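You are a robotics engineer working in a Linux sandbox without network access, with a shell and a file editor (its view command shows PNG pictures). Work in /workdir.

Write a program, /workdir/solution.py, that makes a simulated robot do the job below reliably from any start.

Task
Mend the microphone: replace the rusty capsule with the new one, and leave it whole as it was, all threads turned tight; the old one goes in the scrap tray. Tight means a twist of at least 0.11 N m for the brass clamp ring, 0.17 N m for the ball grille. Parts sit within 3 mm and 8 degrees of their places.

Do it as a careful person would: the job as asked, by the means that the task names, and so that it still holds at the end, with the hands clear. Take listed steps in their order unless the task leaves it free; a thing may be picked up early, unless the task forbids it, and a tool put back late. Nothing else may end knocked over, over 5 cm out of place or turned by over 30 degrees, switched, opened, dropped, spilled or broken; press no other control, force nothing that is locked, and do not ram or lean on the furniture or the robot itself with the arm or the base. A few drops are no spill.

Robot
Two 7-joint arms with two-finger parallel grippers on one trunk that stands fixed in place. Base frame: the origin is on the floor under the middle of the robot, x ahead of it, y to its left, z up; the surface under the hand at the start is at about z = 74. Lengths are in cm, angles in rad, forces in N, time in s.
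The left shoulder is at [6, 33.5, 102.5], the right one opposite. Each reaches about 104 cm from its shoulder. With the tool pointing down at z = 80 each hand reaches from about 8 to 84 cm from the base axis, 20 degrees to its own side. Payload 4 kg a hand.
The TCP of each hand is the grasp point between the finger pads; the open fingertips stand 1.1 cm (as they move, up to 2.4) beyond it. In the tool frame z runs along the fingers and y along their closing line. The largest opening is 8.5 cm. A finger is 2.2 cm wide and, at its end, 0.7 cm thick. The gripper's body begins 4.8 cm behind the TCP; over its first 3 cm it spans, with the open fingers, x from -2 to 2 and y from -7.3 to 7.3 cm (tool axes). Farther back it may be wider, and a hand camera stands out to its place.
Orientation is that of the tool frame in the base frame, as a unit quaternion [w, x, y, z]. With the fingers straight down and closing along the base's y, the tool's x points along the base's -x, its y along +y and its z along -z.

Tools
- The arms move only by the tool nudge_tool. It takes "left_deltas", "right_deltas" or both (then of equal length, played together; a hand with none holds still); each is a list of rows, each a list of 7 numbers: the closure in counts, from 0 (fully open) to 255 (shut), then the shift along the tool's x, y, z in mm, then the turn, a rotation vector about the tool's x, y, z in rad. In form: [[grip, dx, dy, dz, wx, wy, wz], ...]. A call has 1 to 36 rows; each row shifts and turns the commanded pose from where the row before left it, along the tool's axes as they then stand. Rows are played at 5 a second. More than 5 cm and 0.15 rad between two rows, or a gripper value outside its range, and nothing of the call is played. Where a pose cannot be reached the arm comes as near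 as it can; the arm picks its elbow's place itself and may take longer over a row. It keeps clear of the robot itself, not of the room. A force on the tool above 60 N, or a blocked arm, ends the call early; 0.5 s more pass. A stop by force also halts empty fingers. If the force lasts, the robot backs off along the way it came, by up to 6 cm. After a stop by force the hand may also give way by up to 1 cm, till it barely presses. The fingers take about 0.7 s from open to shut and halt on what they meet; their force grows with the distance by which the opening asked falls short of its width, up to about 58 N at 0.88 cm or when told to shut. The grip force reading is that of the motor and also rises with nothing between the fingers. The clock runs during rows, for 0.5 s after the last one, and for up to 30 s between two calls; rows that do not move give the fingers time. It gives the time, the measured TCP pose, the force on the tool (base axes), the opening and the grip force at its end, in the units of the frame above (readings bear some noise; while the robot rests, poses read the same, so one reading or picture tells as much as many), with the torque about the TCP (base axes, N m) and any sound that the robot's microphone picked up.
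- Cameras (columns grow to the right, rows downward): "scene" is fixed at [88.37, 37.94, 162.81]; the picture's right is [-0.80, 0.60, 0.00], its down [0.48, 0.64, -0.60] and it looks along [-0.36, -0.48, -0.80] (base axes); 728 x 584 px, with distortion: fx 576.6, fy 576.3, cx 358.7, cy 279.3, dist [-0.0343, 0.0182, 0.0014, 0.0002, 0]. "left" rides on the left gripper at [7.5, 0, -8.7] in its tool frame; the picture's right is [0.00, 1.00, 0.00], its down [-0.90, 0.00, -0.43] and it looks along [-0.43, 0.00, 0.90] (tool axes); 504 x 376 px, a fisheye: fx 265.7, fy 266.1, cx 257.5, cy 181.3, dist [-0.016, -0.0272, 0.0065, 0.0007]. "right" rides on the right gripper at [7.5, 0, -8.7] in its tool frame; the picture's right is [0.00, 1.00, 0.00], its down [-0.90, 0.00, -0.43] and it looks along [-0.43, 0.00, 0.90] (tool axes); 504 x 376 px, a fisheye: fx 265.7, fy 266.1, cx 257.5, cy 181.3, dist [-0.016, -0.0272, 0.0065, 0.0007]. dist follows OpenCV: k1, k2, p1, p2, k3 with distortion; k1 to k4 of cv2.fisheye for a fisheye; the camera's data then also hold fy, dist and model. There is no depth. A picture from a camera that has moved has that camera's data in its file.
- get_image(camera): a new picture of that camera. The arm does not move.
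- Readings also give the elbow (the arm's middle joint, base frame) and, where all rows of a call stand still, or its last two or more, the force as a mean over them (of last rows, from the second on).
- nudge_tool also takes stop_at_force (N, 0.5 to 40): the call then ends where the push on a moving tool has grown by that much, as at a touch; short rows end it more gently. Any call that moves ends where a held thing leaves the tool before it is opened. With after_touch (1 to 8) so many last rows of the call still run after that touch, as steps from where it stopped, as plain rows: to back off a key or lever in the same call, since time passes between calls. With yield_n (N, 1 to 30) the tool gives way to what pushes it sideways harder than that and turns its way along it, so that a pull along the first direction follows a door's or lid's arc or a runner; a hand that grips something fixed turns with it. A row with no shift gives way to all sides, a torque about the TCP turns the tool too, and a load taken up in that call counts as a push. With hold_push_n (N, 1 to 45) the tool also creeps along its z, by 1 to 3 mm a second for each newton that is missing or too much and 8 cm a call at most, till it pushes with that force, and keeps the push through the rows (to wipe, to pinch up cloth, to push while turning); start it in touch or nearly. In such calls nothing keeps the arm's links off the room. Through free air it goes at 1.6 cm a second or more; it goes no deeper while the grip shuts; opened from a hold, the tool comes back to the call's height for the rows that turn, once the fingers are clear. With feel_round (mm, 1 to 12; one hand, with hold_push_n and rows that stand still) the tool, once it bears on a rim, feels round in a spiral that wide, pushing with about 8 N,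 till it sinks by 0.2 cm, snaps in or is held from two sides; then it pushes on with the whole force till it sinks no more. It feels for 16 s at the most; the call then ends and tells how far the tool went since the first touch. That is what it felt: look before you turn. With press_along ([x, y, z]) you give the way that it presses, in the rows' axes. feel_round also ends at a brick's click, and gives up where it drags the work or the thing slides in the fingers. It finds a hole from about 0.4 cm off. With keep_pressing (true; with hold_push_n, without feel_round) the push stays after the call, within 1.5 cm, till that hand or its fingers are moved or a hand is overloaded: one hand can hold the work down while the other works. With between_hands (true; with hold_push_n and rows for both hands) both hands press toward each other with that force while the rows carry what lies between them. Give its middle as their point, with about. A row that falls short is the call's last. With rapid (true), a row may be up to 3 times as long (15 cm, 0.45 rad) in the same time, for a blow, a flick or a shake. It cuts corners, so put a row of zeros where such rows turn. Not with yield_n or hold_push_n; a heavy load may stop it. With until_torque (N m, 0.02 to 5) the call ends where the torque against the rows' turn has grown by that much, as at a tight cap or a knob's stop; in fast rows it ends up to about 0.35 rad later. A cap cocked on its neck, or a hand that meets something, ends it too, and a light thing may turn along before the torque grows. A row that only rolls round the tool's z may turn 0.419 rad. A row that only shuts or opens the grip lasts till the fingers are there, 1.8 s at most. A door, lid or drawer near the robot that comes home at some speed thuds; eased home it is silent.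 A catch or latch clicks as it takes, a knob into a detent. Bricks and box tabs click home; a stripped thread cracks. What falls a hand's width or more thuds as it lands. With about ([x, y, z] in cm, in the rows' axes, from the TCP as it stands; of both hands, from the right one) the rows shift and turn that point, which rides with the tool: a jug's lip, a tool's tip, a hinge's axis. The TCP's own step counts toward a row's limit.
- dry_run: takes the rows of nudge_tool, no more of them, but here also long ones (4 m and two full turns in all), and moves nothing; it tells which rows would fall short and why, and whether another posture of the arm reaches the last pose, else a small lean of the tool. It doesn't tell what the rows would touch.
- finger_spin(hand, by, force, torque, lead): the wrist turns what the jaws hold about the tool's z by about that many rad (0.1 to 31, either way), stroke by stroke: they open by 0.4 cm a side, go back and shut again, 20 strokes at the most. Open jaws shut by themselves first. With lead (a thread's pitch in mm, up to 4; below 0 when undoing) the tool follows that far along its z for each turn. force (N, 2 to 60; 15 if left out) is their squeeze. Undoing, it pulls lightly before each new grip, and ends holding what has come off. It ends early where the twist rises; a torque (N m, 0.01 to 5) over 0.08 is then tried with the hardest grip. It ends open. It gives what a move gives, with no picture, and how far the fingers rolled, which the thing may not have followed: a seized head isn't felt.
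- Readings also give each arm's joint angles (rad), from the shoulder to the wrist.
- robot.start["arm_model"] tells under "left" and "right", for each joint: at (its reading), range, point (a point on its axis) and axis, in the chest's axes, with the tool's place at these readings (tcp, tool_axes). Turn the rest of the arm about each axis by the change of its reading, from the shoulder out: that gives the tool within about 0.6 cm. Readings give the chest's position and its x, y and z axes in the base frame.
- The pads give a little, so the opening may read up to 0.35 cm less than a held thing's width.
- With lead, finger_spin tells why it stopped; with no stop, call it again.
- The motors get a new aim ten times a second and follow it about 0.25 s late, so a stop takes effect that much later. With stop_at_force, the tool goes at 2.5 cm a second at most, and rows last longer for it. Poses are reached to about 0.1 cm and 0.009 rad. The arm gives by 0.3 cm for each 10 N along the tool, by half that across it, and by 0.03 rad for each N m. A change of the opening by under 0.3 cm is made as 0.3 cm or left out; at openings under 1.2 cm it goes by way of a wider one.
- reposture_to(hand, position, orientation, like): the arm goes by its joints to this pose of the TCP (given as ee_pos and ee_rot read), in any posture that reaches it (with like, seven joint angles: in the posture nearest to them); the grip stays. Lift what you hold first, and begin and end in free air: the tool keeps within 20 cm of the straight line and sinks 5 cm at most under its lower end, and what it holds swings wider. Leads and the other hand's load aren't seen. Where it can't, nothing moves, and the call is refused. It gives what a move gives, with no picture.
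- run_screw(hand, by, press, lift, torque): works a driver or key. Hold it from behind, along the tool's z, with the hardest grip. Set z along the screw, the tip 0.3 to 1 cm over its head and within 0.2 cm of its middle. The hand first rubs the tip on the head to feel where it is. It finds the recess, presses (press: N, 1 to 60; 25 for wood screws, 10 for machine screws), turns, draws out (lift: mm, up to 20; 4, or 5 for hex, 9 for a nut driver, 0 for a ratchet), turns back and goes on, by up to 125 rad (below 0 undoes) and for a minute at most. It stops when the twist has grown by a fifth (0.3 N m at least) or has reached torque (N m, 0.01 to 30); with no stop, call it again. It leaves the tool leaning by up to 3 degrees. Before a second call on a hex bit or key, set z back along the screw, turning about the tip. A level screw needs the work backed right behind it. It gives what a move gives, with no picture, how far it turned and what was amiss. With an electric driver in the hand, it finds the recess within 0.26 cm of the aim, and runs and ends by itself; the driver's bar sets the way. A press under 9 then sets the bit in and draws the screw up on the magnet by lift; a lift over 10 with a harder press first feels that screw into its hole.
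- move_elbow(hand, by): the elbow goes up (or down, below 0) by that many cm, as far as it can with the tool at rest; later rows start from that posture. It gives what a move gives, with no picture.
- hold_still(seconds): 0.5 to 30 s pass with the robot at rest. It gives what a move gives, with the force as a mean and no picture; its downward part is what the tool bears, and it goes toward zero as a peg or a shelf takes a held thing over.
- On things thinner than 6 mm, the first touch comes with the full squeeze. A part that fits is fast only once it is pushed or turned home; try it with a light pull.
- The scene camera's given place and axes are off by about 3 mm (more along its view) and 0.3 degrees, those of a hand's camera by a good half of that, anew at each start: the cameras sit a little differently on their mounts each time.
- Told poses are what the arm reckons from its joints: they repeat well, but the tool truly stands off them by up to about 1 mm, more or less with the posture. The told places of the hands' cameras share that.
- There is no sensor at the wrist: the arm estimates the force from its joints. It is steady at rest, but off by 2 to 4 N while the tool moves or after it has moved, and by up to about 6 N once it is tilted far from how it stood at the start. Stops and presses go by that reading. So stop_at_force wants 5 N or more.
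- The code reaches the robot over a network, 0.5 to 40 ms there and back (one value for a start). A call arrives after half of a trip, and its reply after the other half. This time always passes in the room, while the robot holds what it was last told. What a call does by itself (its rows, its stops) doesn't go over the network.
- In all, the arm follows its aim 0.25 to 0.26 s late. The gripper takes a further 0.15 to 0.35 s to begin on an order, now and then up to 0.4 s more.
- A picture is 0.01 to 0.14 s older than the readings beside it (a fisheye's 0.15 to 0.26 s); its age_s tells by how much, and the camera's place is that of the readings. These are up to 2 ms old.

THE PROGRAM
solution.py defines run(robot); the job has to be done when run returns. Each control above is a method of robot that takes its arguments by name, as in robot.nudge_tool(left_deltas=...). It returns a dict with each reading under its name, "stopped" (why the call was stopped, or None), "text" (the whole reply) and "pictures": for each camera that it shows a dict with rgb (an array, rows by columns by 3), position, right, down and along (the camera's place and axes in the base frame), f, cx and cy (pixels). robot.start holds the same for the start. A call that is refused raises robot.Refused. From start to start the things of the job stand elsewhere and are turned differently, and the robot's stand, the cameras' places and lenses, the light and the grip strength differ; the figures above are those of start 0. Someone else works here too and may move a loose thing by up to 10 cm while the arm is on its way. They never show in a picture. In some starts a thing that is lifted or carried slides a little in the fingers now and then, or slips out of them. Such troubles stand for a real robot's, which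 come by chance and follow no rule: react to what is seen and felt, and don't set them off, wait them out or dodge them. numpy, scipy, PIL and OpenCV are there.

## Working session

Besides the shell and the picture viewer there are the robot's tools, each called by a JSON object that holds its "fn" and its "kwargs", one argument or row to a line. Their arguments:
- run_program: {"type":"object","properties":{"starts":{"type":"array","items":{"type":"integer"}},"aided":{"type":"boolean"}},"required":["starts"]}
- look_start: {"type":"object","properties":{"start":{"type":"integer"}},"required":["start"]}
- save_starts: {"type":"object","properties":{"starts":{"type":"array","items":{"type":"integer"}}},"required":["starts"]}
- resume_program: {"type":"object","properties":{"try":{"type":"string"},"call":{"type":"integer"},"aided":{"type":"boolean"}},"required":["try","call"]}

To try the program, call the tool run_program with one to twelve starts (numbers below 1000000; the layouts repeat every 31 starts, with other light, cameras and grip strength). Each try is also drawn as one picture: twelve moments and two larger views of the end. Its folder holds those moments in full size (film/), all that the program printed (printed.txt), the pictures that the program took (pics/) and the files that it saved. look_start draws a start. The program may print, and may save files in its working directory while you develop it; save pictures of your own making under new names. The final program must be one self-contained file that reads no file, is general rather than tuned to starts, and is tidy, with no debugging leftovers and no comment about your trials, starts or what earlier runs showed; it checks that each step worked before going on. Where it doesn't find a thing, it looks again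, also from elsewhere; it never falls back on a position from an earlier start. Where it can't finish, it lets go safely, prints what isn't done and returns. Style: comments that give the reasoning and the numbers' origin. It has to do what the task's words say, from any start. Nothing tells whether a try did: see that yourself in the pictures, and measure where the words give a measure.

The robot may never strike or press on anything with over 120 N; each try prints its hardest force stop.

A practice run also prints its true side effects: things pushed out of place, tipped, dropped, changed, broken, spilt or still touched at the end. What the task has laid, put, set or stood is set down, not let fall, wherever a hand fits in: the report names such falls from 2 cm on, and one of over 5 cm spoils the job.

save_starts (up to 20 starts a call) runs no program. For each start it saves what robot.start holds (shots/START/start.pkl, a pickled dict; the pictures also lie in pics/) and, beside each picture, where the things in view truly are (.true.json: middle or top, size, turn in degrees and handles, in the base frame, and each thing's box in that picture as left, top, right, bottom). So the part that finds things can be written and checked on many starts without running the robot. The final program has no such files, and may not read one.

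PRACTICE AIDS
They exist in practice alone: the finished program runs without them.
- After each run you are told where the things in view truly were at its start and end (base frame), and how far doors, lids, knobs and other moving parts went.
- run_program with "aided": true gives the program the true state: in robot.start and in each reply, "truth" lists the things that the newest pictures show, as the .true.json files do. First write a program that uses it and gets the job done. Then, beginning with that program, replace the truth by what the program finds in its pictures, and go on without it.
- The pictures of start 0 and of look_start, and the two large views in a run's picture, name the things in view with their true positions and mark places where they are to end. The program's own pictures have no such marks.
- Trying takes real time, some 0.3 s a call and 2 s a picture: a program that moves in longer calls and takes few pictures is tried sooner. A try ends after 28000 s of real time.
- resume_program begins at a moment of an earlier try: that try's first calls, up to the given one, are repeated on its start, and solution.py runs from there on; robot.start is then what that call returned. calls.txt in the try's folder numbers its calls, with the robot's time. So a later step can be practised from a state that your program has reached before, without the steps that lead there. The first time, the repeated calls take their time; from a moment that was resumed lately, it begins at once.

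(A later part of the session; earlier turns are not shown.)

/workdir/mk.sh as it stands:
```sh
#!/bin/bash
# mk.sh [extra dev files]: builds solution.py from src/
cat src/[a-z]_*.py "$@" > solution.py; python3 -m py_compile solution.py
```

```bash
cd /workdir && cat dev/log.py && cat dev/lg.sh && ./mk.sh dev/log.py && timeout 500 python3 dev/fake.py 2>&1 | tail -30
```

```text
# ---- dev logging (not part of the solution)
import time as _time, pickle as _pickle, traceback as _tb, sys as _sys
_LOG = open('log.txt', 'w')
def _w(s): _LOG.write(s + '\n'); _LOG.flush()
def _where():
    f, names = _sys._getframe(2), []
    while f:
        if isinstance(f.f_locals.get('self'), Job) and not f.f_code.co_name.startswith(('<', '_')) and f.f_code.co_name not in ('run', 'attempt', 'look'):
            p = f.f_locals.get('part')
            names.append(f.f_code.co_name + (':' + p.name.split()[-1] if p else ''))
        f = f.f_back
    return '/'.join(names[::-1])
def _truth(r):
    S = {'ball grille': 'G', 'black pop filter': 'F', 'brass clamp ring': 'R', 'rusty capsule': 'O', 'new capsule': 'N', 'microphone handle': 'H', 'service stand': 'S', 'capsule block': 'B', 'scrap tray': 'T', 'microphone leaflet': 'L'}
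    out = []
    for t in r.get('truth', []):
        if 'centre' in t:
            x = f"{S.get(t['name'], t['name'])}{t['centre']}y{t['yaw']:.0f}t{t['tilt']}".replace(' ', '')
            if _SEEN.get(t['name']) != x: out.append(x)
            _SEEN[t['name']] = x
    return ' '.join(out)
_SEEN = {}
_N = [0]; _J = []; _LAST = [[]]
_call, _picture, _fit = Link.call, Link.picture, View.fit
def _logcall(self, control, **a):
    _t = _time.time(); _call(self, control, **a); r = self.now; _N[0] += 1
    s = f"#{_N[0]} t={r['clock']:.1f} ({_time.time()-_t:.0f}) {_where()}"
    for side in ('right', 'left'):
        if side + '_deltas' in a or (side == 'right' and control != 'nudge_tool'):
            s += f" {side[0].upper()} p={r[side+'_ee_pos']} j7={r[side+'_joint angles'][6]:.2f} f={r[side+'_contact_force']} tz={r[side+'_torque'][2]} w={r[side+'_opening']} ff={r[side+'_finger_force']}".replace(', ', ',')
    if 'left_deltas' not in a: s += f" Lz={r['left_ee_pos'][2]} Lfz={r['left_contact_force'][2]} Ltz={r['left_torque'][2]}"
    if r['stopped']: s += ' STOP ' + r['stopped'][:200]
    for l in r['text'].split('\n'):
        if not l.startswith(('left', 'right', 'chest', 'clock', 'stopped')): s += ' {' + l[:150] + '}'
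    t = _truth(r)
    if t: s += ' TRUTH ' + t
    _w(s); _J.append((_N[0], _where(), r['left_joint angles'], r['right_joint angles']))
    return r
def _logpic(self, camera):
    old = self.now['right_ee_pos']; self.now = {k: v for k, v in self.now.items() if k != 'truth'}
    p = _picture(self, camera); r = self.now; _N[0] += 1
    _w(f"#{_N[0]} PIC {camera} {_where()} {_truth(r)}" + (f" tcp={r['right_ee_pos']}" if r['right_ee_pos'] != old else ''))
    _pickle.dump({'pic': p, 'now': {k: v for k, v in self.now.items() if k not in ('pictures', 'arm_model')}, 'truth': r.get('truth'), 'where': _where(), 'camera': _JOB[0].camera.copy()}, open(f'p{_N[0]:03d}.pkl', 'wb'))
    return p
def _logfit(self, solid, xy, *a, **k):
    out = _fit(self, solid, xy, *a, **k)
    if _sys._getframe(1).f_code.co_name != 'find': _w(f"     fit {_sys._getframe(1).f_code.co_name} {np.round(xy,2)} -> {np.round(out[0],2)} q={out[2]:.2f}")
    return out
_find = View.find
def _logfind(self, thing, *a, **k):
    out = _find(self, thing, *a, **k)
    _w(f"     find {thing.name} " + (f"{np.round(out[0],2)} q={out[2]:.2f}" if out else 'none'))
    return out
View.find = _logfind
Link.call, Link.picture, View.fit = _logcall, _logpic, _logfit
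_print = print
def print(*a):
    _print(*a); _w('PRINT ' + ' '.join(map(str, a)))
    if str(a[0]).startswith('Trouble') and _JOB:
        _JOB[0].link.picture('scene'); _JOB[0].link.picture('right'); _JOB[0].link.picture('left')
_JOB = []; _init = Job.__init__
def _jobinit(self, robot): _init(self, robot); _JOB.append(self)
Job.__init__ = _jobinit
_cal = Job.calibrate
def _logcal(self): _cal(self); _w(f'     calibrated axis {self.axis.round(2)} camera {self.camera.round(2)}')
Job.calibrate = _logcal
_THINGS = dict(GRILLE=GRILLE, FILTER=FILTER, RING=RING, OLD=OLD, NEW=NEW, NECK=NECK, STAND=STAND, BLOCK=BLOCK, TRAY=TRAY)
_NAME = {v: k for k, v in _THINGS.items()}
def _lit(v):
    if isinstance(v, Thing): return _NAME[v]
    if isinstance(v, Pose): return 'Pose(' + ','.join(map(_lit, v)) + ')'
    if isinstance(v, np.ndarray): return f'np.array({v.round(5).tolist()})'
    if isinstance(v, dict): return '{' + ','.join(f'{_lit(k)}:{_lit(x)}' for k, x in v.items()) + '}'
    if isinstance(v, (list, tuple)): return '[' + ','.join(map(_lit, v)) + ']'
    if isinstance(v, (np.floating, float)): return repr(float(v))
    if isinstance(v, np.bool_): return repr(bool(v))
    return repr(v)
_attempt = Job.attempt; _STEP = [0]; _RESUME = {}
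def _logattempt(self, step, *a):
    _STEP[0] += 1
    if _RESUME:
        if _STEP[0] < _RESUME['step']: return True
        if _STEP[0] == _RESUME['step']:
            self.__dict__.update(_RESUME['job']); self.link.strength = _RESUME['strength']; _N[0] = _RESUME['call']
            self.left.aim, self.right.aim = _RESUME['aims']
            if _RESUME.get('sync'): self.left.correct(1.0); self.right.correct(1.0)
            if 'experiment' in globals(): experiment(self); raise SystemExit
    job = {k: v for k, v in self.__dict__.items() if k not in ('link', 'left', 'right')}
    with open('states.txt', 'a') as f:
        f.write('_RESUME = ' + _lit(dict(call=_N[0], step=_STEP[0], job=job, strength=self.link.strength, aims=[self.left.aim, self.right.aim])) + '\n')
    return _attempt(self, step, *a)
Job.attempt = _logattempt
_run = run
def run(robot):
    t0, c0 = _time.time(), _time.process_time()
    _w('start ' + _truth(robot.start))
    try: _run(robot)
    except SystemExit: pass
    except Exception: print(_tb.format_exc()[-900:])
    for c in ('scene', 'right', 'left'):
        r = robot.get_image(camera=c); _w(f'end {c} ' + _truth(r))
        _pickle.dump({'pic': r['pictures'][c], 'truth': r.get('truth')}, open(f'end_{c}.pkl', 'wb'))
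    _pickle.dump({'J': _J, 'model': robot.start.get('arm_model')}, open('joints.pk', 'wb'))
    print(f'real {_time.time()-t0:.0f} s, cpu {_time.process_time()-c0:.0f} s')
#!/bin/bash
# lg.sh run from to : compact log
awk -v a=$2 -v b=$3 '/^#/{n=substr($1,2)+0} n>=a&&n<=b' runs/$1/log.txt | sed -E 's/ Ltz=[-0-9.]+//; s/stopped in row/row/; s/: the force on the tool changed.*//; s/ \(right hand\)//' | cut -c1-${4:-210}
clamp ring: 5.4 rad, 0.00 N m
clamp ring: 11.1 rad, 0.00 N m
clamp ring: 12.0 rad, 0.00 N m
clamp ring: 12.6 rad, 0.40 N m
ball grille: 5.4 rad, 0.00 N m
ball grille: 11.1 rad, 0.00 N m
ball grille: 15.0 rad, 0.00 N m
ball grille: 15.6 rad, 0.40 N m
The microphone is mended.
ok 145 calls 37 pictures 364 s
```

{"fn": "run_program", "kwargs": {
  "starts": [117,118,120,18,131,134,137,140],
  "aided": true
}}

```text
start 117: the program ran to its end; ended at 440 s after 209 calls; force stops 0; side effects: none; picture: runs/027_start117/film.png
truly, at the start (base frame, cm): new capsule middle [73.3, -26.0, 76.7], turned 62.0 degrees; ball grille middle [69.0, -9.0, 89.7], turned 90.0 degrees; scrap tray top [70.8, 7.1, 74.4], turned 98.0 degrees; microphone leaflet middle [48.6, -21.1, 87.3], turned 87.0 degrees
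truly, at the end (base frame, cm): ball grille middle [69.0, -9.0, 89.7], turned 38.0 degrees; rusty capsule middle [70.0, 2.9, 75.5], turned -173.0 degrees; scrap tray top [70.8, 7.0, 74.4], turned 98.0 degrees; microphone handle middle [69.0, -9.0, 82.0], turned 89.0 degrees; microphone leaflet middle [48.6, -21.1, 87.3], turned 87.0 degrees; capsule block middle [73.4, -26.0, 74.9], turned 62.0 degrees; service stand middle [69.0, -9.0, 76.8], turned 90.0 degrees; scrap tray middle [70.8, 7.0, 75.2], turned 98.0 degrees
clamp ring: 5.5 rad, 0.01 N m
clamp ring: 10.8 rad, -0.03 N m
clamp ring: 12.0 rad, 0.04 N m
clamp ring: 12.6 rad, 0.47 N m
ball grille: 5.4 rad, 0.01 N m
ball grille: 10.8 rad, -0.03 N m
ball grille: 15.0 rad, -0.00 N m
ball grille: 15.6 rad, 0.27 N m
The microphone is mended.
real 2741 s, cpu 12 s

start 118: the program ran to its end; ended at 412 s after 202 calls; force stops 0; side effects: none; picture: runs/027_start118/film.png
truly, at the start (base frame, cm): new capsule middle [63.6, -6.3, 76.7], turned 84.0 degrees; ball grille middle [59.0, 6.0, 89.7], turned 90.0 degrees; scrap tray top [52.2, 25.7, 74.4], turned 95.0 degrees; microphone leaflet middle [33.0, -7.0, 87.3], turned 89.0 degrees; microphone handle middle [59.0, 6.0, 82.0], turned 90.0 degrees; capsule block middle [63.6, -6.3, 74.9], turned 84.0 degrees; service stand middle [59.0, 6.0, 76.8], turned 90.0 degrees; scrap tray middle [52.2, 25.7, 75.2], turned 95.0 degrees
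truly, at the end (base frame, cm): ball grille middle [59.0, 6.0, 89.7], turned 12.0 degrees; rusty capsule middle [52.3, 25.9, 76.2], turned 91.0 degrees; scrap tray top [52.2, 25.7, 74.4], turned 95.0 degrees; microphone handle middle [59.0, 6.0, 82.0], turned 89.0 degrees; capsule block middle [63.6, -6.3, 74.9], turned 84.0 degrees; service stand middle [59.0, 6.0, 76.8], turned 90.0 degrees; microphone leaflet middle [33.0, -7.0, 87.3], turned 89.0 degrees; scrap tray middle [52.2, 25.7, 75.2], turned 95.0 degrees
clamp ring: 5.1 rad, -0.04 N m
clamp ring: 10.5 rad, -0.01 N m
clamp ring: 12.0 rad, -0.06 N m
clamp ring: 12.6 rad, 0.34 N m
ball grille: 5.0 rad, 0.00 N m
ball grille: 10.3 rad, 0.01 N m
ball grille: 15.0 rad, 0.06 N m
ball grille: 15.7 rad, 0.34 N m
The microphone is mended.
real 2534 s, cpu 12 s

start 120: the program ran to its end; ended at 507 s after 242 calls; force stops 0; side effects: none; picture: runs/027_start120/film.png
truly, at the start (base frame, cm): new capsule middle [57.5, -28.4, 76.7], turned 68.0 degrees; ball grille middle [59.0, -9.0, 89.7], turned 90.0 degrees; scrap tray top [59.9, 7.9, 74.4], turned 78.0 degrees; microphone leaflet middle [40.6, -6.8, 87.3], turned 90.0 degrees; microphone handle middle [59.0, -9.0, 82.0], turned 90.0 degrees; scrap tray middle [59.9, 7.9, 75.2], turned 78.0 degrees
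truly, at the end (base frame, cm): ball grille middle [59.0, -8.9, 89.7], turned -68.0 degrees; rusty capsule middle [59.6, 8.1, 76.2], turned 105.0 degrees; scrap tray top [59.9, 8.0, 74.4], turned 78.0 degrees; microphone handle middle [59.0, -8.9, 82.0], turned 99.0 degrees; service stand middle [59.0, -9.0, 76.8], turned 90.0 degrees; capsule block middle [57.5, -28.4, 74.9], turned 68.0 degrees; microphone leaflet middle [40.6, -6.8, 87.3], turned 90.0 degrees; scrap tray middle [59.9, 8.0, 75.2], turned 78.0 degrees
Trouble: the clamp ring has left the fingers.
clamp ring: 5.1 rad, 0.10 N m
clamp ring: 10.2 rad, 0.05 N m
clamp ring: 12.0 rad, -0.02 N m
clamp ring: 12.6 rad, 0.15 N m
clamp ring: 12.9 rad, 0.53 N m
Trouble: the pop filter isn't where it was.
ball grille: 5.1 rad, 0.03 N m
ball grille: 10.2 rad, -0.01 N m
ball grille: 15.0 rad, -0.01 N m
ball grille: 15.7 rad, 0.37 N m
The microphone is mended.
real 2899 s, cpu 11 s

start 18: the program ran to its end; ended at 419 s after 208 calls; force stops 0; side effects: none; picture: runs/027_start18/film.png
truly, at the start (base frame, cm): new capsule middle [57.1, -10.9, 76.7], turned 87.0 degrees; ball grille middle [59.0, 6.0, 89.7], turned 90.0 degrees; scrap tray top [58.6, 28.0, 74.4], turned 120.0 degrees; microphone leaflet middle [37.3, 17.2, 87.3], turned 86.0 degrees; microphone handle middle [59.0, 6.0, 82.0], turned 90.0 degrees; capsule block middle [57.1, -10.9, 74.9], turned 87.0 degrees; service stand middle [59.0, 6.0, 76.8], turned 90.0 degrees
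truly, at the end (base frame, cm): ball grille middle [59.0, 6.0, 89.7], turned 4.0 degrees; rusty capsule middle [56.6, 27.1, 75.5], turned 151.0 degrees; scrap tray top [58.6, 28.0, 74.4], turned 120.0 degrees; microphone handle middle [59.0, 6.0, 82.0], turned 88.0 degrees; capsule block middle [57.1, -10.8, 74.9], turned 87.0 degrees; service stand middle [59.0, 6.0, 76.8], turned 90.0 degrees; microphone leaflet middle [37.3, 17.2, 87.3], turned 86.0 degrees; scrap tray middle [58.6, 28.0, 75.2], turned 120.0 degrees
clamp ring: 5.1 rad, -0.01 N m
clamp ring: 10.4 rad, 0.01 N m
clamp ring: 12.0 rad, -0.01 N m
clamp ring: 12.6 rad, 0.20 N m
ball grille: 5.2 rad, -0.01 N m
ball grille: 10.5 rad, 0.02 N m
ball grille: 15.0 rad, -0.02 N m
ball grille: 15.6 rad, 0.20 N m
ball grille: 15.8 rad, 0.65 N m
The microphone is mended.
real 2667 s, cpu 12 s

start 131: the program ran to its end; ended at 461 s after 221 calls; force stops 0; side effects: none; picture: runs/027_start131/film.png
truly, at the start (base frame, cm): new capsule middle [59.9, -22.9, 76.7], turned 110.0 degrees; ball grille middle [59.0, -9.0, 89.7], turned 90.0 degrees; scrap tray top [59.7, 14.5, 74.4], turned 102.0 degrees; microphone leaflet middle [39.0, -11.8, 87.3], turned 90.0 degrees; microphone handle middle [59.0, -9.0, 82.0], turned 90.0 degrees; capsule block middle [59.9, -22.9, 74.9], turned 110.0 degrees; service stand middle [59.0, -9.0, 76.8], turned 90.0 degrees
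truly, at the end (base frame, cm): ball grille middle [59.1, -9.0, 89.7], turned -80.0 degrees; rusty capsule middle [59.7, 14.4, 76.2], turned 90.0 degrees; scrap tray top [59.8, 14.5, 74.4], turned 102.0 degrees; microphone handle middle [59.1, -9.0, 82.0], turned 74.0 degrees; capsule block middle [60.0, -23.0, 74.9], turned 110.0 degrees; microphone leaflet middle [39.0, -11.8, 87.3], turned 90.0 degrees; service stand middle [59.1, -9.0, 76.8], turned 90.0 degrees; scrap tray middle [59.8, 14.5, 75.2], turned 102.0 degrees
clamp ring: 0.8 rad, 0.02 N m
clamp ring: 5.4 rad, -0.01 N m
clamp ring: 10.5 rad, 0.01 N m
clamp ring: 12.0 rad, -0.02 N m
clamp ring: 12.7 rad, 0.16 N m
clamp ring: 13.2 rad, 0.06 N m
clamp ring: 13.9 rad, 0.34 N m
ball grille: 5.2 rad, 0.03 N m
ball grille: 10.3 rad, 0.10 N m
ball grille: 15.0 rad, 0.03 N m
ball grille: 15.7 rad, 0.19 N m
ball grille: 16.3 rad, 0.61 N m
The microphone is mended.
real 2689 s, cpu 11 s

start 134: the program ran to its end; ended at 452 s after 216 calls; force stops 0; side effects: none; picture: runs/027_start134/film.png
truly, at the start (base frame, cm): new capsule middle [62.0, -19.1, 76.7], turned 89.0 degrees; ball grille middle [59.0, -4.0, 89.7], turned 90.0 degrees; scrap tray top [60.0, 17.4, 74.4], turned 57.0 degrees; microphone leaflet middle [36.6, -4.8, 87.3], turned 80.0 degrees; microphone handle middle [59.0, -4.0, 82.0], turned 90.0 degrees; capsule block middle [62.0, -19.1, 74.9], turned 89.0 degrees; service stand middle [59.0, -4.0, 76.8], turned 90.0 degrees
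truly, at the end (base frame, cm): ball grille middle [59.0, -4.0, 89.7], turned -178.0 degrees; rusty capsule middle [59.8, 17.5, 76.2], turned 14.0 degrees; scrap tray top [60.0, 17.5, 74.4], turned 57.0 degrees; microphone handle middle [59.0, -4.0, 82.0], turned -15.0 degrees; capsule block middle [61.9, -19.1, 74.9], turned 89.0 degrees; service stand middle [59.0, -4.0, 76.8], turned 90.0 degrees; microphone leaflet middle [36.6, -4.8, 87.3], turned 80.0 degrees; scrap tray middle [60.0, 17.5, 75.2], turned 57.0 degrees
clamp ring: 5.2 rad, 0.02 N m
clamp ring: 10.3 rad, 0.03 N m
clamp ring: 12.0 rad, -0.01 N m
clamp ring: 12.6 rad, 0.16 N m
clamp ring: 12.9 rad, 0.33 N m
ball grille: 5.1 rad, -0.08 N m
ball grille: 10.3 rad, -0.04 N m
ball grille: 15.0 rad, 0.05 N m
ball grille: 15.6 rad, 0.20 N m
ball grille: 15.9 rad, 0.22 N m
ball grille: 16.5 rad, 0.45 N m
The microphone is mended.
real 2838 s, cpu 11 s

start 137: the program ran to its end; ended at 436 s after 208 calls; force stops 0; side effects: none; picture: runs/027_start137/film.png
truly, at the start (base frame, cm): new capsule middle [61.2, -33.1, 76.7], turned 122.0 degrees; ball grille middle [64.0, -14.0, 89.7], turned 90.0 degrees; scrap tray top [64.4, 3.5, 74.4], turned 71.0 degrees; microphone leaflet middle [44.2, -4.4, 87.3], turned 83.0 degrees; scrap tray middle [64.4, 3.5, 75.2], turned 71.0 degrees; microphone handle middle [64.0, -14.0, 82.0], turned 90.0 degrees; service stand middle [64.0, -14.0, 76.8], turned 90.0 degrees
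truly, at the end (base frame, cm): ball grille middle [64.0, -14.0, 89.7], turned -54.0 degrees; rusty capsule middle [64.3, 3.5, 76.2], turned 90.0 degrees; scrap tray top [64.4, 3.5, 74.4], turned 71.0 degrees; microphone handle middle [64.0, -14.0, 82.0], turned 89.0 degrees; service stand middle [64.0, -14.0, 76.8], turned 90.0 degrees; capsule block middle [61.2, -33.1, 74.9], turned 122.0 degrees; microphone leaflet middle [44.2, -4.4, 87.3], turned 83.0 degrees; scrap tray middle [64.4, 3.5, 75.2], turned 71.0 degrees
clamp ring: 5.3 rad, -0.04 N m
clamp ring: 10.5 rad, 0.06 N m
clamp ring: 12.0 rad, 0.02 N m
clamp ring: 12.7 rad, 0.27 N m
ball grille: 1.1 rad, 0.03 N m
ball grille: 5.5 rad, -0.01 N m
ball grille: 10.6 rad, -0.02 N m
ball grille: 15.0 rad, 0.01 N m
ball grille: 15.6 rad, 0.30 N m
The microphone is mended.
real 2717 s, cpu 11 s

start 140: the program ran to its end; ended at 455 s after 224 calls; force stops 0; side effects: none; picture: runs/027_start140/film.png
truly, at the start (base frame, cm): new capsule middle [60.0, -24.6, 76.7], turned 111.0 degrees; ball grille middle [59.0, -4.0, 89.7], turned 90.0 degrees; scrap tray top [52.7, 11.8, 74.4], turned 75.0 degrees; capsule block middle [60.0, -24.6, 74.9], turned 111.0 degrees; microphone leaflet middle [32.6, -5.9, 87.3], turned 90.0 degrees; microphone handle middle [59.0, -4.0, 82.0], turned 90.0 degrees; service stand middle [59.0, -4.0, 76.8], turned 90.0 degrees
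truly, at the end (base frame, cm): ball grille middle [59.0, -4.0, 89.7], turned -71.0 degrees; rusty capsule middle [52.3, 11.8, 76.2], turned 91.0 degrees; scrap tray top [52.7, 11.8, 74.4], turned 75.0 degrees; microphone handle middle [59.0, -4.0, 82.0], turned 78.0 degrees; service stand middle [59.0, -4.0, 76.8], turned 90.0 degrees; capsule block middle [59.9, -24.6, 74.9], turned 111.0 degrees; microphone leaflet middle [32.6, -5.9, 87.3], turned 90.0 degrees; scrap tray middle [52.7, 11.8, 75.2], turned 75.0 degrees
clamp ring: 5.1 rad, 0.11 N m
clamp ring: 10.3 rad, -0.03 N m
clamp ring: 12.0 rad, -0.07 N m
clamp ring: 12.7 rad, 0.10 N m
clamp ring: 13.3 rad, 0.08 N m
clamp ring: 13.7 rad, 0.41 N m
Trouble: the pop filter isn't where it was.
ball grille: 5.2 rad, 0.01 N m
ball grille: 10.3 rad, 0.12 N m
ball grille: 15.0 rad, 0.07 N m
ball grille: 15.6 rad, 0.17 N m
ball grille: 15.9 rad, 0.36 N m
The microphone is mended.
real 2654 s, cpu 12 s
```

```bash
cd /workdir; grep -n "H\[" runs/027_start134/log.txt | sed -E 's/^([0-9]+):(#[0-9]+) (t=[0-9.]+ \([0-9]+\) |PIC [a-z]+ )([^ ]*).*(H\[[^ ]*).*/\2 \4 \5/' | head -80
```

```text
1:start N[62.0,-19.1,76.7]y89t0 G[59.0,-4.0,89.7]y90t0 L[36.6,-4.8,87.3]y80t0 H[59.0,-4.0,82.0]y90t0 B[62.0,-19.1,74.9]y89t0 S[59.0,-4.0,76.8]y90t0
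#19 remove:grille/take_off:grille/unscrew:grille H[59.0,-4.0,82.0]y91t0
#31 remove:grille/take_off:grille/unscrew:grille H[59.1,-4.0,82.3]y9t0
#32 remove:grille/take_off:grille H[59.0,-4.0,82.2]y9t0
#38 remove:grille/park/set_down:grille H[59.0,-4.0,82.1]y9t0
#40 remove:filter/take_off:filter/press_handle H[59.0,-4.0,82.2]y9t0
#52 remove:ring/take_off:ring/unscrew:ring/press_handle H[59.0,-4.0,82.3]y9t0
#53 remove:ring/take_off:ring/unscrew:ring/straddle:ring/travel H[59.0,-4.0,82.4]y9t0
#56 remove:ring/take_off:ring/unscrew:ring H[59.1,-3.9,82.4]y9t0
#57 remove:ring/take_off:ring/unscrew:ring H[59.0,-3.9,82.4]y9t0
#58 remove:ring/take_off:ring/unscrew:ring/grip:ring H[59.0,-4.0,82.4]y9t0
#59 remove:ring/take_off:ring/unscrew:ring H[59.0,-4.0,82.5]y9t0
#60 remove:ring/take_off:ring/unscrew:ring H[59.0,-4.0,82.4]y9t0
#62 remove:ring/take_off:ring/unscrew:ring H[59.0,-4.0,82.4]y10t0
#69 remove:ring/park/set_down:ring H[59.0,-3.9,82.4]y10t0
#71 scrap/take_off:capsule/unplug:capsule/straddle:capsule/travel H[59.0,-4.0,82.4]y10t0
#72 scrap/take_off:capsule/unplug:capsule/straddle:capsule H[59.0,-3.9,82.4]y10t0
#73 scrap/take_off:capsule/unplug:capsule/grip:capsule H[59.0,-4.0,82.3]y10t0
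#74 scrap/take_off:capsule/unplug:capsule H[59.0,-4.0,82.2]y10t0
#75 scrap/take_off:capsule/unplug:capsule H[59.0,-4.0,82.3]y10t0
#76 scrap/take_off:capsule/unplug:capsule H[59.0,-3.9,82.0]y10t0
#77 scrap/take_off:capsule/unplug:capsule/press_handle H[59.0,-3.9,82.8]y10t0
#78 scrap/take_off:capsule H[59.0,-4.0,82.8]y10t0
#80 scrap/release H[59.0,-4.0,82.0]y12t0
#103 mount:capsule/fetch:capsule/search/travel H[59.1,-4.0,82.0]y12t0
#122 mount:capsule/plug_in/push_home H[59.0,-4.0,82.0]y12t0
#123 mount:ring/fetch:ring/search/travel H[59.1,-4.0,82.0]y12t0
#124 mount:ring/fetch:ring/search H[59.0,-4.0,82.0]y12t0
#125 mount:ring/fetch:ring/travel H[59.1,-4.0,82.0]y12t0
#126 mount:ring/fetch:ring H[59.0,-4.0,82.0]y12t0
#129 mount:ring/fetch:ring H[59.1,-4.0,82.0]y12t0
#130 mount:ring/fetch:ring/grip:ring H[59.0,-4.0,82.0]y12t0
#133 mount:ring/screw_on:ring/lower_on:ring/travel H[59.1,-4.0,82.0]y12t0
#145 mount:ring/screw_on:ring H[59.1,-3.9,82.0]y12t0
#146 mount:ring/screw_on:ring H[59.1,-4.0,82.0]y12t0
#147 mount:ring/screw_on:ring/grip:ring H[59.1,-3.9,82.0]y12t0
#148 mount:ring/screw_on:ring H[59.0,-3.9,82.0]y12t0
#149 mount:ring/screw_on:ring H[59.1,-4.0,82.0]y12t0
#151 mount:ring/screw_on:ring H[59.0,-3.9,82.0]y10t0
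#152 mount:ring/screw_on:ring H[59.0,-3.9,82.0]y9t0
#153 mount:ring/screw_on:ring H[59.0,-3.9,82.0]y10t0
#186 mount:grille/screw_on:grille H[59.0,-4.0,82.0]y10t0
#187 mount:grille/screw_on:grille H[59.0,-3.9,82.0]y10t0
#193 mount:grille/screw_on:grille/grip:grille H[59.0,-4.0,82.0]y10t0
#194 mount:grille/screw_on:grille H[59.0,-3.9,82.0]y10t0
#197 mount:grille/screw_on:grille H[59.0,-3.9,82.0]y9t0
#198 mount:grille/screw_on:grille H[59.0,-3.9,82.0]y10t0
#202 mount:grille/screw_on:grille H[59.0,-3.9,82.0]y9t0
#205 mount:grille/screw_on:grille H[59.0,-3.9,82.0]y-16t0
#206 mount:grille/screw_on:grille H[59.1,-3.9,82.0]y-15t0
#207 leave/recover H[59.0,-3.9,82.0]y-15t0
#211 leave/release H[59.0,-4.0,82.0]y-15t0
```

```bash
cd /workdir && grep -n "Trouble" runs/027_*/log.txt; grep -n -B14 -A30 "Trouble: the clamp ring" runs/027_start120/log.txt | cut -c1-330
```

```text
runs/027_start120/log.txt:81:PRINT Trouble: the clamp ring has left the fingers.
runs/027_start120/log.txt:233:PRINT Trouble: the pop filter isn't where it was.
runs/027_start140/log.txt:213:PRINT Trouble: the pop filter isn't where it was.
67-#47 t=116.8 (17) remove:filter/park/set_down:filter R p=[66.71,-33.96,77.08] j7=0.11 f=[-0.1,0.7,2.8] tz=0.1 w=3.17 ff=28.4 Lz=83.38 Lfz=0.8 Ltz=-1.04 STOP stopped in row 10 (right hand): the force on the tool changed by as much as was asked; the commanded pose now lies on the row's line, as far along as the tool got TRUTH F[
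68-#48 t=118.0 (7) remove:filter/park/set_down:filter R p=[66.71,-33.96,77.08] j7=0.11 f=[0.1,0.7,2.5] tz=0.1 w=4.72 ff=0.0 Lz=83.38 Lfz=0.9 Ltz=-1.04
69-#49 t=118.7 (3) remove:ring/take_off:ring/unscrew:ring/press_handle L p=[59.05,-8.99,83.38] j7=2.70 f=[4.8,4.0,6.4] tz=-1.06 w=3.17 ff=33.7
70-#50 t=124.4 (25) remove:ring/take_off:ring/unscrew:ring/straddle:ring/travel R p=[59.11,-8.89,95.55] j7=-2.85 f=[-0.7,-0.6,1.1] tz=0.04 w=5.12 ff=0.0 Lz=83.38 Lfz=7.8 Ltz=-1.06
71-#51 t=127.1 (13) remove:ring/take_off:ring/unscrew:ring/straddle:ring R p=[59.09,-8.98,90.15] j7=-2.81 f=[-0.7,-0.1,2.6] tz=0.17 w=5.12 ff=0.1 Lz=83.38 Lfz=8.1 Ltz=-1.06
72-#52 t=129.0 (11) remove:ring/take_off:ring/unscrew:ring/grip:ring R p=[59.1,-9.02,90.21] j7=-2.81 f=[-0.2,-0.9,2.6] tz=0.14 w=3.12 ff=33.1 Lz=83.38 Lfz=7.9 Ltz=-1.1
73-#53 t=134.9 (56) remove:ring/take_off:ring/unscrew:ring R p=[59.03,-8.97,90.38] j7=2.19 f=[-3.6,1.8,1.1] tz=-0.01 w=3.04 ff=31.6 Lz=83.38 Lfz=7.8 Ltz=-0.81
74-#54 t=140.9 (34) remove:ring/take_off:ring/unscrew:ring R p=[59.05,-8.98,90.19] j7=-2.26 f=[0.3,-0.1,1.4] tz=-0.07 w=4.39 ff=0.1 Lz=83.39 Lfz=7.1 Ltz=-1.04
75-#55 t=142.7 (12) remove:ring/take_off:ring/unscrew:ring/grip:ring R p=[59.08,-9.02,90.23] j7=-2.26 f=[0.9,-0.2,1.2] tz=-0.06 w=3.17 ff=33.1 Lz=83.39 Lfz=7.2 Ltz=-1.0
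76-#56 t=148.4 (39) remove:ring/take_off:ring/unscrew:ring R p=[59.07,-8.96,90.37] j7=2.25 f=[0.7,0.9,-6.4] tz=-0.04 w=3.17 ff=33.7 Lz=83.38 Lfz=7.6 Ltz=-0.98
77-#57 t=154.6 (34) remove:ring/take_off:ring/unscrew:ring R p=[59.09,-8.93,90.27] j7=-2.26 f=[-0.4,1.3,1.1] tz=0.05 w=4.37 ff=0.0 Lz=83.38 Lfz=7.2 Ltz=-0.93
78-#58 t=156.4 (12) remove:ring/take_off:ring/unscrew:ring/grip:ring R p=[59.1,-8.96,90.27] j7=-2.26 f=[0.5,0.8,1.1] tz=0.06 w=3.17 ff=33.4 Lz=83.38 Lfz=7.4 Ltz=-1.01
79-#59 t=162.1 (45) remove:ring/take_off:ring/unscrew:ring R p=[59.07,-8.98,90.77] j7=2.25 f=[-0.3,0.6,-0.1] tz=0.01 w=3.17 ff=33.7 Lz=83.38 Lfz=6.8 Ltz=-0.89
80-#60 t=163.9 (11) remove:ring/take_off:ring R p=[59.09,-8.87,92.88] j7=2.26 f=[-0.3,0.3,0.9] tz=-0.08 w=2.4 ff=0.0 Lz=83.38 Lfz=0.6 Ltz=-0.86 STOP stopped in row 5 (right hand): the held thing left the tool; the commanded pose is now the measured one
81:PRINT Trouble: the clamp ring has left the fingers.
82-#61 PIC scene  R[59.0,-9.0,88.5]y-86t0
83-#62 PIC right  
84-#63 PIC left  
85-#64 t=166.2 (7) recover:ring R p=[59.1,-8.88,92.89] j7=2.26 f=[-0.3,0.2,0.9] tz=-0.07 w=4.37 ff=0.0 Lz=83.38 Lfz=0.1 Ltz=-0.87
86-#65 t=166.9 (4) recover:ring/press_handle L p=[59.05,-8.97,83.38] j7=2.70 f=[5.5,2.8,0.0] tz=-0.86 w=3.17 ff=33.5
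87-#66 t=168.1 (6) recover:ring/travel R p=[59.13,-8.9,95.52] j7=2.28 f=[-0.7,0.2,1.5] tz=0.03 w=4.37 ff=0.1 Lz=83.38 Lfz=0.2 Ltz=-0.87
88-#67 t=171.4 (19) recover:ring/straddle:ring/travel R p=[59.09,-8.94,95.49] j7=-0.40 f=[-1.1,0.3,0.4] tz=-0.01 w=5.16 ff=0.0 Lz=83.38 Lfz=0.4 Ltz=-0.88
89-#68 t=174.1 (14) recover:ring/straddle:ring R p=[59.09,-8.99,90.19] j7=-0.40 f=[-0.8,0.8,1.9] tz=0.12 w=5.16 ff=0.0 Lz=83.38 Lfz=0.3 Ltz=-0.88
90-#69 t=176.0 (13) recover:ring R p=[59.09,-8.99,90.21] j7=-0.40 f=[-0.7,0.8,1.9] tz=0.13 w=3.08 ff=33.0 Lz=83.38 Lfz=0.2 Ltz=-0.87
91-#70 t=177.3 (8) recover:ring R p=[59.09,-8.99,90.21] j7=-0.40 f=[-0.7,0.8,1.9] tz=0.13 w=5.21 ff=0.1 Lz=83.38 Lfz=0.3 Ltz=-0.88
92-#71 t=178.0 (4) remove:ring/take_off:ring/unscrew:ring/press_handle L p=[59.05,-8.97,83.38] j7=2.70 f=[4.3,3.8,5.8] tz=-0.87 w=3.17 ff=33.9
93-#72 t=181.4 (19) remove:ring/take_off:ring/unscrew:ring/straddle:ring/travel R p=[59.08,-9.0,95.51] j7=-2.43 f=[-1.7,1.1,1.0] tz=0.04 w=5.21 ff=0.1 Lz=83.38 Lfz=5.9 Ltz=-0.89
94-#73 t=184.1 (14) remove:ring/take_off:ring/unscrew:ring/straddle:ring R p=[59.02,-8.94,90.24] j7=-2.40 f=[-0.1,2.0,1.6] tz=0.09 w=5.21 ff=0.0 Lz=83.38 Lfz=6.0 Ltz=-0.89
95-#74 t=186.0 (12) remove:ring/take_off:ring/unscrew:ring/grip:ring R p=[59.08,-9.01,90.25] j7=-2.40 f=[-0.3,1.6,1.7] tz=0.02 w=3.17 ff=33.3 Lz=83.38 Lfz=5.9 Ltz=-0.89
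96-#75 t=191.6 (39) remove:ring/take_off:ring/unscrew:ring R p=[59.1,-8.95,90.48] j7=2.23 f=[-0.1,2.3,0.5] tz=-0.34 w=3.04 ff=31.4 Lz=83.29 Lfz=4.4 Ltz=-0.81 TRUTH R[59.1,-9.0,88.5]y-69t0 O[59.1,-9.0,89.3]y105t0 H[59.0,-9.0,82.0]y105t0
97-#76 t=197.7 (38) remove:ring/take_off:ring/unscrew:ring R p=[59.12,-8.95,90.28] j7=-2.24 f=[-1.7,0.1,1.8] tz=0.1 w=4.39 ff=0.0 Lz=83.29 Lfz=5.5 Ltz=-0.85 TRUTH R[59.1,-9.0,88.5]y-70t0 O[59.1,-9.0,89.3]y104t0 H[59.0,-9.0,82.0]y104t0
98-#77 t=199.4 (11) remove:ring/take_off:ring/unscrew:ring/grip:ring R p=[59.1,-8.95,90.28] j7=-2.24 f=[-1.6,0.4,1.8] tz=0.01 w=3.17 ff=33.5 Lz=83.29 Lfz=5.4 Ltz=-0.84
99-#78 t=205.1 (39) remove:ring/take_off:ring/unscrew:ring R p=[59.13,-8.95,90.49] j7=2.25 f=[-0.6,0.6,-0.7] tz=-0.03 w=3.08 ff=31.2 Lz=83.28 Lfz=4.3 Ltz=-0.95 TRUTH R[59.1,-9.0,88.5]y-69t0 O[59.1,-9.0,89.3]y106t0 H[59.1,-9.0,82.0]y106t0
100-#79 t=211.3 (31) remove:ring/take_off:ring/unscrew:ring R p=[59.07,-8.99,90.26] j7=-2.25 f=[0.2,0.7,0.6] tz=0.12 w=4.39 ff=0.0 Lz=83.28 Lfz=4.2 Ltz=-0.99 TRUTH R[59.1,-9.0,88.5]y-68t0 O[59.1,-9.0,89.3]y105t0 H[59.0,-9.0,82.0]y105t0
101-#80 t=212.9 (12) remove:ring/take_off:ring/unscrew:ring/grip:ring R p=[59.05,-8.97,90.27] j7=-2.24 f=[0.3,0.6,0.5] tz=0.24 w=3.12 ff=33.5 Lz=83.27 Lfz=4.3 Ltz=-0.94 TRUTH R[59.0,-9.0,88.5]y-68t0
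102-#81 t=218.6 (42) remove:ring/take_off:ring/unscrew:ring R p=[59.1,-8.95,90.71] j7=2.25 f=[-0.6,1.5,-0.8] tz=0.05 w=3.12 ff=33.0 Lz=83.27 Lfz=4.3 Ltz=-0.94 TRUTH R[59.1,-9.0,88.9]y-136t0 H[59.1,-9.0,82.0]y105t0
103-#82 t=221.1 (17) remove:ring/take_off:ring R p=[59.1,-8.93,95.43] j7=2.28 f=[-0.6,0.4,0.3] tz=0.05 w=3.12 ff=33.5 Lz=83.27 Lfz=4.6 Ltz=-0.93 TRUTH R[59.1,-9.0,93.6]y-136t0 H[59.0,-9.0,82.0]y105t0
104-#83 t=226.1 (33) remove:ring/park/travel R p=[56.18,-27.01,95.48] j7=-0.12 f=[0.4,0.7,0.3] tz=-0.07 w=3.12 ff=33.1 Lz=83.27 Lfz=4.7 Ltz=-0.92 TRUTH R[56.2,-27.0,93.7]y52t1 H[59.1,-9.0,82.0]y105t0
105-#84 PIC right remove:ring/park H[59.0,-9.0,82.0]y105t0
106-#85 t=227.6 (9) remove:ring/park R p=[53.28,-37.68,95.46] j7=0.11 f=[-0.2,0.2,0.6] tz=-0.05 w=3.12 ff=33.1 Lz=83.27 Lfz=5.0 Ltz=-0.93 TRUTH R[53.3,-37.7,93.7]y52t1 H[59.1,-9.0,82.0]y105t0
107-#86 t=229.1 (9) remove:ring/park/set_down:ring R p=[53.32,-37.79,79.35] j7=0.12 f=[0.2,0.4,1.6] tz=0.17 w=3.12 ff=32.6 Lz=83.27 Lfz=4.5 Ltz=-0.93 TRUTH R[53.3,-37.9,77.5]y52t1 H[59.0,-9.0,82.0]y105t0
108-#87 PIC right remove:ring/park/set_down:ring R[53.4,-37.9,77.5]y52t1
109-#88 t=232.1 (17) remove:ring/park/set_down:ring R p=[53.28,-37.78,76.53] j7=0.12 f=[-1.0,-0.2,1.7] tz=0.07 w=3.12 ff=33.2 Lz=83.27 Lfz=0.2 Ltz=-0.94 STOP stopped in row 10 (right hand): the force on the tool changed by as much as was asked; the commanded pose now lies on the row's line, as far along as the tool got TRUTH R[5
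110-#89 t=233.2 (5) remove:ring/park/set_down:ring R p=[53.28,-37.78,76.53] j7=0.12 f=[-0.6,-0.2,1.3] tz=0.08 w=4.75 ff=0.0 Lz=83.27 Lfz=-0.1 Ltz=-0.94
111-#90 t=236.5 (16) scrap/take_off:capsule/unplug:capsule/straddle:capsule/travel R p=[59.08,-8.96,95.49] j7=-0.43 f=[-0.3,-0.4,0.6] tz=0.04 w=3.96 ff=0.1 Lz=83.27 Lfz=0.0 Ltz=-0.97
```

```bash
cd /workdir && dev/lg.sh 027_start134 17 33 330; echo; dev/lg.sh 027_start134 52 64 330; echo;  dev/lg.sh 027_start134 194 208 330
```

```text
#17 t=34.5 (18) remove:grille/take_off:grille/unscrew:grille/straddle:grille R p=[59.02,-3.93,90.08] j7=-2.43 f=[-0.1,-0.2,-0.4] tz=0.1 w=7.1 ff=0.1 Lz=83.12 Lfz=9.2
#18 t=35.8 (10) remove:grille/take_off:grille/unscrew:grille/grip:grille R p=[59.03,-3.94,90.13] j7=-2.43 f=[1.0,-0.6,0.0] tz=0.11 w=5.25 ff=26.0 Lz=83.12 Lfz=9.3
#19 t=41.3 (56) remove:grille/take_off:grille/unscrew:grille R p=[59.0,-4.02,90.21] j7=2.30 f=[0.0,0.9,-1.2] tz=-0.03 w=5.12 ff=24.2 Lz=83.12 Lfz=9.3 TRUTH G[59.0,-4.0,89.8]y25t0 H[59.0,-4.0,82.0]y91t0
#20 t=47.3 (47) remove:grille/take_off:grille/unscrew:grille R p=[59.01,-4.05,90.12] j7=-2.30 f=[-0.8,0.7,-0.8] tz=0.01 w=6.4 ff=0.0 Lz=83.13 Lfz=8.9
#21 t=48.4 (11) remove:grille/take_off:grille/unscrew:grille/grip:grille R p=[59.0,-4.05,90.13] j7=-2.30 f=[-0.9,0.7,-0.6] tz=0.01 w=5.18 ff=25.0 Lz=83.13 Lfz=9.2
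#22 t=54.2 (58) remove:grille/take_off:grille/unscrew:grille R p=[59.02,-4.01,90.24] j7=2.30 f=[2.2,-0.3,-6.3] tz=-0.01 w=5.18 ff=25.3 Lz=83.13 Lfz=9.6 TRUTH G[59.0,-4.0,89.9]y-40t0
#23 t=60.3 (55) remove:grille/take_off:grille/unscrew:grille R p=[58.93,-3.93,90.07] j7=-2.31 f=[-0.9,-0.3,1.0] tz=0.01 w=6.37 ff=0.2 Lz=83.14 Lfz=9.0
#24 t=61.4 (11) remove:grille/take_off:grille/unscrew:grille/grip:grille R p=[59.02,-3.92,90.23] j7=-2.30 f=[1.3,2.6,2.5] tz=-0.11 w=5.25 ff=25.7 Lz=83.15 Lfz=9.8 TRUTH G[59.0,-4.1,89.9]y-40t0
#25 t=67.2 (58) remove:grille/take_off:grille/unscrew:grille R p=[59.08,-4.08,90.32] j7=2.31 f=[2.2,-0.1,-4.5] tz=-0.11 w=5.25 ff=25.3 Lz=83.15 Lfz=10.4 TRUTH G[59.0,-4.1,89.9]y-104t0
#26 t=73.3 (52) remove:grille/take_off:grille/unscrew:grille R p=[58.97,-4.06,90.22] j7=-2.31 f=[0.2,1.8,0.8] tz=0.0 w=6.34 ff=0.2 Lz=83.15 Lfz=10.5 TRUTH G[59.0,-4.0,89.9]y-104t0
#27 t=74.5 (10) remove:grille/take_off:grille/unscrew:grille/grip:grille R p=[59.02,-4.02,90.22] j7=-2.31 f=[-0.6,2.0,1.9] tz=-0.07 w=5.18 ff=26.1 Lz=83.15 Lfz=10.8
#28 t=80.2 (57) remove:grille/take_off:grille/unscrew:grille R p=[59.01,-3.95,90.59] j7=2.31 f=[-0.1,2.3,-0.5] tz=-0.1 w=5.18 ff=26.4 Lz=83.16 Lfz=10.7 TRUTH G[59.0,-4.0,90.3]y-168t1
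#29 t=86.5 (44) remove:grille/take_off:grille/unscrew:grille R p=[59.03,-3.98,90.22] j7=-2.30 f=[0.0,1.1,0.8] tz=-0.1 w=6.4 ff=0.1 Lz=83.16 Lfz=10.6 TRUTH G[59.0,-4.0,89.9]y-168t0
#30 t=88.3 (16) remove:grille/take_off:grille/unscrew:grille/grip:grille R p=[59.06,-4.02,90.26] j7=-2.31 f=[1.3,1.7,0.1] tz=0.02 w=5.18 ff=26.2 Lz=83.16 Lfz=10.6
#31 t=94.1 (72) remove:grille/take_off:grille/unscrew:grille R p=[59.0,-4.01,90.56] j7=2.30 f=[-0.9,2.0,-2.3] tz=-0.28 w=5.15 ff=24.0 Lz=82.57 Lfz=0.9 TRUTH G[59.1,-4.0,90.2]y112t0 H[59.1,-4.0,82.3]y9t0
#32 t=96.8 (26) remove:grille/take_off:grille R p=[59.06,-4.0,96.14] j7=2.33 f=[-0.9,0.0,-2.0] tz=-0.31 w=5.15 ff=24.6 Lz=82.5 Lfz=1.3 TRUTH G[59.2,-4.0,95.8]y113t0 H[59.0,-4.0,82.2]y9t0
#33 t=101.8 (40) remove:grille/park/travel R p=[56.01,-22.01,96.12] j7=-0.14 f=[-0.1,1.2,-1.6] tz=-0.02 w=5.12 ff=24.4 Lz=82.5 Lfz=1.1 TRUTH G[55.9,-22.0,95.4]y-61t0

#52 t=129.6 (4) remove:ring/take_off:ring/unscrew:ring/press_handle L p=[59.09,-3.82,82.67] j7=2.68 f=[1.1,0.7,0.1] tz=-0.28 w=3.04 ff=27.0 TRUTH H[59.0,-4.0,82.3]y9t0
#53 t=135.4 (30) remove:ring/take_off:ring/unscrew:ring/straddle:ring/travel R p=[58.96,-3.93,95.38] j7=-2.88 f=[-0.4,-0.6,-0.5] tz=0.0 w=5.18 ff=0.1 Lz=82.71 Lfz=0.1 TRUTH H[59.0,-4.0,82.4]y9t0
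#54 t=138.1 (16) remove:ring/take_off:ring/unscrew:ring/straddle:ring R p=[58.95,-3.94,90.16] j7=-2.84 f=[0.1,0.5,0.3] tz=0.15 w=5.18 ff=0.0 Lz=82.71 Lfz=0.2
#55 t=139.4 (6) remove:ring/take_off:ring/unscrew:ring/grip:ring R p=[58.95,-3.94,90.16] j7=-2.84 f=[-0.2,0.8,-0.4] tz=0.03 w=3.17 ff=24.1 Lz=82.7 Lfz=0.0
#56 t=145.3 (52) remove:ring/take_off:ring/unscrew:ring R p=[58.93,-3.96,90.26] j7=2.24 f=[-2.2,2.1,-0.1] tz=-0.07 w=3.04 ff=21.6 Lz=82.72 Lfz=0.5 TRUTH H[59.1,-3.9,82.4]y9t0
#57 t=151.5 (33) remove:ring/take_off:ring/unscrew:ring R p=[58.95,-3.89,90.19] j7=-2.31 f=[-0.9,1.7,-0.1] tz=-0.02 w=4.42 ff=0.2 Lz=82.71 Lfz=1.4 TRUTH H[59.0,-3.9,82.4]y9t0
#58 t=152.8 (8) remove:ring/take_off:ring/unscrew:ring/grip:ring R p=[58.98,-3.92,90.2] j7=-2.30 f=[-0.2,1.8,-0.8] tz=-0.05 w=3.14 ff=25.2 Lz=82.7 Lfz=1.4 TRUTH H[59.0,-4.0,82.4]y9t0
#59 t=158.6 (54) remove:ring/take_off:ring/unscrew:ring R p=[59.04,-4.01,90.44] j7=2.31 f=[1.4,2.2,-4.5] tz=-0.06 w=3.14 ff=25.4 Lz=82.86 Lfz=2.7 TRUTH H[59.0,-4.0,82.5]y9t0
#60 t=165.1 (37) remove:ring/take_off:ring/unscrew:ring R p=[58.93,-3.98,90.21] j7=-2.31 f=[-0.8,1.9,-1.4] tz=-0.13 w=4.32 ff=0.0 Lz=82.72 Lfz=0.6 TRUTH H[59.0,-4.0,82.4]y9t0
#61 t=166.2 (7) remove:ring/take_off:ring/unscrew:ring/grip:ring R p=[58.97,-4.0,90.22] j7=-2.31 f=[-0.7,2.5,-1.2] tz=-0.14 w=3.17 ff=24.3 Lz=82.72 Lfz=0.6
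#62 t=171.9 (55) remove:ring/take_off:ring/unscrew:ring R p=[59.0,-4.02,90.66] j7=2.31 f=[-0.3,1.8,-0.2] tz=-0.16 w=3.17 ff=24.5 Lz=82.71 Lfz=0.5 TRUTH H[59.0,-4.0,82.4]y10t0
#63 t=174.5 (17) remove:ring/take_off:ring R p=[58.95,-3.99,95.4] j7=2.34 f=[-0.4,0.7,-1.0] tz=-0.23 w=3.17 ff=24.5 Lz=82.7 Lfz=0.5
#64 t=179.6 (39) remove:ring/park/travel R p=[56.1,-22.01,95.42] j7=-0.17 f=[-1.0,2.1,1.1] tz=0.01 w=3.17 ff=24.3 Lz=82.71 Lfz=0.7

#194 t=418.9 (23) mount:grille/screw_on:grille R p=[59.03,-3.92,90.28] j7=-1.93 f=[-0.8,1.4,3.7] tz=0.01 w=5.25 ff=25.9 Lz=83.25 Lfz=2.6 TRUTH F[59.1,-4.0,90.4]y7t0 G[59.0,-4.0,89.7]y-110t0 H[59.0,-3.9,82.0]y10t0
#195 t=419.8 (4) mount:grille/screw_on:grille R p=[59.05,-3.97,90.1] j7=-1.93 f=[-0.7,1.5,0.6] tz=-0.02 w=6.4 ff=0.1 Lz=83.24 Lfz=2.8 TRUTH F[59.0,-3.9,90.4]y7t0 N[59.0,-3.9,89.3]y87t0 R[59.0,-3.9,88.3]y105t0 G[59.0,-3.9,89.7]y-110t0
PRINT ball grille: 15.0 rad, 0.05 N m
#196 t=421.6 (7) mount:grille/screw_on:grille/grip:grille R p=[59.04,-3.97,90.13] j7=-1.93 f=[-1.3,1.4,0.8] tz=0.03 w=5.25 ff=26.2 Lz=83.24 Lfz=2.7 TRUTH F[59.1,-3.9,90.4]y7t0
#197 t=423.6 (8) mount:grille/screw_on:grille R p=[59.02,-3.97,90.13] j7=-2.46 f=[-0.4,1.2,-0.6] tz=0.21 w=5.25 ff=25.8 Lz=83.24 Lfz=2.7 TRUTH R[59.0,-3.9,88.3]y104t0 G[59.0,-3.9,89.7]y-144t0 H[59.0,-3.9,82.0]y9t0
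#198 t=424.7 (4) mount:grille/screw_on:grille R p=[59.03,-3.97,90.12] j7=-2.46 f=[-0.4,1.3,-0.5] tz=0.04 w=6.4 ff=0.1 Lz=83.24 Lfz=2.9 TRUTH F[59.0,-3.9,90.4]y7t0 R[59.0,-3.9,88.3]y105t0 H[59.0,-3.9,82.0]y10t0
PRINT ball grille: 15.6 rad, 0.20 N m
#199 t=427.6 (11) mount:grille/screw_on:grille R p=[59.1,-4.04,90.23] j7=-0.24 f=[-0.1,0.3,0.0] tz=-0.06 w=6.4 ff=0.1 Lz=83.24 Lfz=3.0 TRUTH F[59.1,-3.9,90.4]y7t0
#200 t=429.3 (6) mount:grille/screw_on:grille/grip:grille R p=[59.03,-3.93,90.23] j7=-0.24 f=[-0.8,0.5,-0.2] tz=-0.03 w=5.18 ff=25.9 Lz=83.24 Lfz=3.0 TRUTH F[59.0,-3.9,90.4]y7t0
#201 t=430.8 (7) mount:grille/screw_on:grille R p=[59.09,-3.92,90.21] j7=-0.43 f=[-1.1,1.5,0.1] tz=-0.31 w=5.18 ff=25.5 Lz=83.24 Lfz=2.4 STOP row 4: the torque grew by the amount asked; the commanded pose is now the measured one TRUTH F[59.1,-3.9,90.4]y7t0 G[59.0,-3.9,89.7]y-152t0
#202 t=432.0 (5) mount:grille/screw_on:grille R p=[59.09,-3.93,90.2] j7=-0.52 f=[0.2,0.8,0.4] tz=0.23 w=5.18 ff=25.1 Lz=83.24 Lfz=2.7 TRUTH F[59.0,-3.9,90.4]y6t0 N[59.0,-3.9,89.3]y86t0 R[59.0,-3.9,88.3]y104t0 G[59.0,-3.9,89.7]y-153t0 H[59.0,-3.9,82.0]y9t0
#203 t=433.1 (5) mount:grille/screw_on:grille R p=[59.09,-3.93,90.2] j7=-0.53 f=[0.1,1.1,0.4] tz=0.02 w=6.4 ff=0.1 Lz=83.24 Lfz=2.8 TRUTH F[59.0,-3.9,90.4]y7t0
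PRINT ball grille: 15.9 rad, 0.22 N m
#204 t=434.8 (7) mount:grille/screw_on:grille/grip:grille R p=[59.09,-3.93,90.22] j7=-0.53 f=[0.0,1.2,0.4] tz=0.01 w=5.18 ff=25.7 Lz=83.24 Lfz=2.7 TRUTH F[59.1,-3.9,90.4]y7t0
#205 t=437.2 (14) mount:grille/screw_on:grille R p=[59.08,-3.94,90.13] j7=-1.04 f=[-1.2,-0.4,5.5] tz=0.58 w=5.12 ff=24.6 Lz=83.21 Lfz=3.4 TRUTH F[59.0,-3.9,90.4]y-19t0 N[59.0,-3.9,89.3]y61t0 R[59.0,-3.9,88.3]y79t0 G[59.0,-3.9,89.7]y-179t0 H[59.0,-3.9,82.0]y-16t0
#206 t=438.7 (7) mount:grille/screw_on:grille R p=[59.08,-3.96,90.12] j7=-1.04 f=[-0.4,1.2,0.6] tz=0.07 w=6.43 ff=0.1 Lz=83.2 Lfz=3.6 TRUTH F[59.1,-3.9,90.4]y-18t0 N[59.0,-3.9,89.3]y62t0 R[59.0,-3.9,88.3]y80t0 G[59.0,-3.9,89.7]y-178t0 H[59.1,-3.9,82.0]y-15t0
PRINT ball grille: 16.5 rad, 0.45 N m
#207 t=440.1 (5) leave/recover R p=[59.08,-3.96,90.11] j7=-1.04 f=[-0.4,1.2,0.6] tz=0.07 w=8.45 ff=0.1 Lz=83.2 Lfz=3.6 TRUTH F[59.0,-3.9,90.4]y-18t0 H[59.0,-3.9,82.0]y-15t0
#208 t=440.8 (3) leave/recover/press_handle L p=[59.12,-3.82,83.2] j7=2.64 f=[1.2,-0.8,3.6] tz=-0.35 w=3.14 ff=26.3
```

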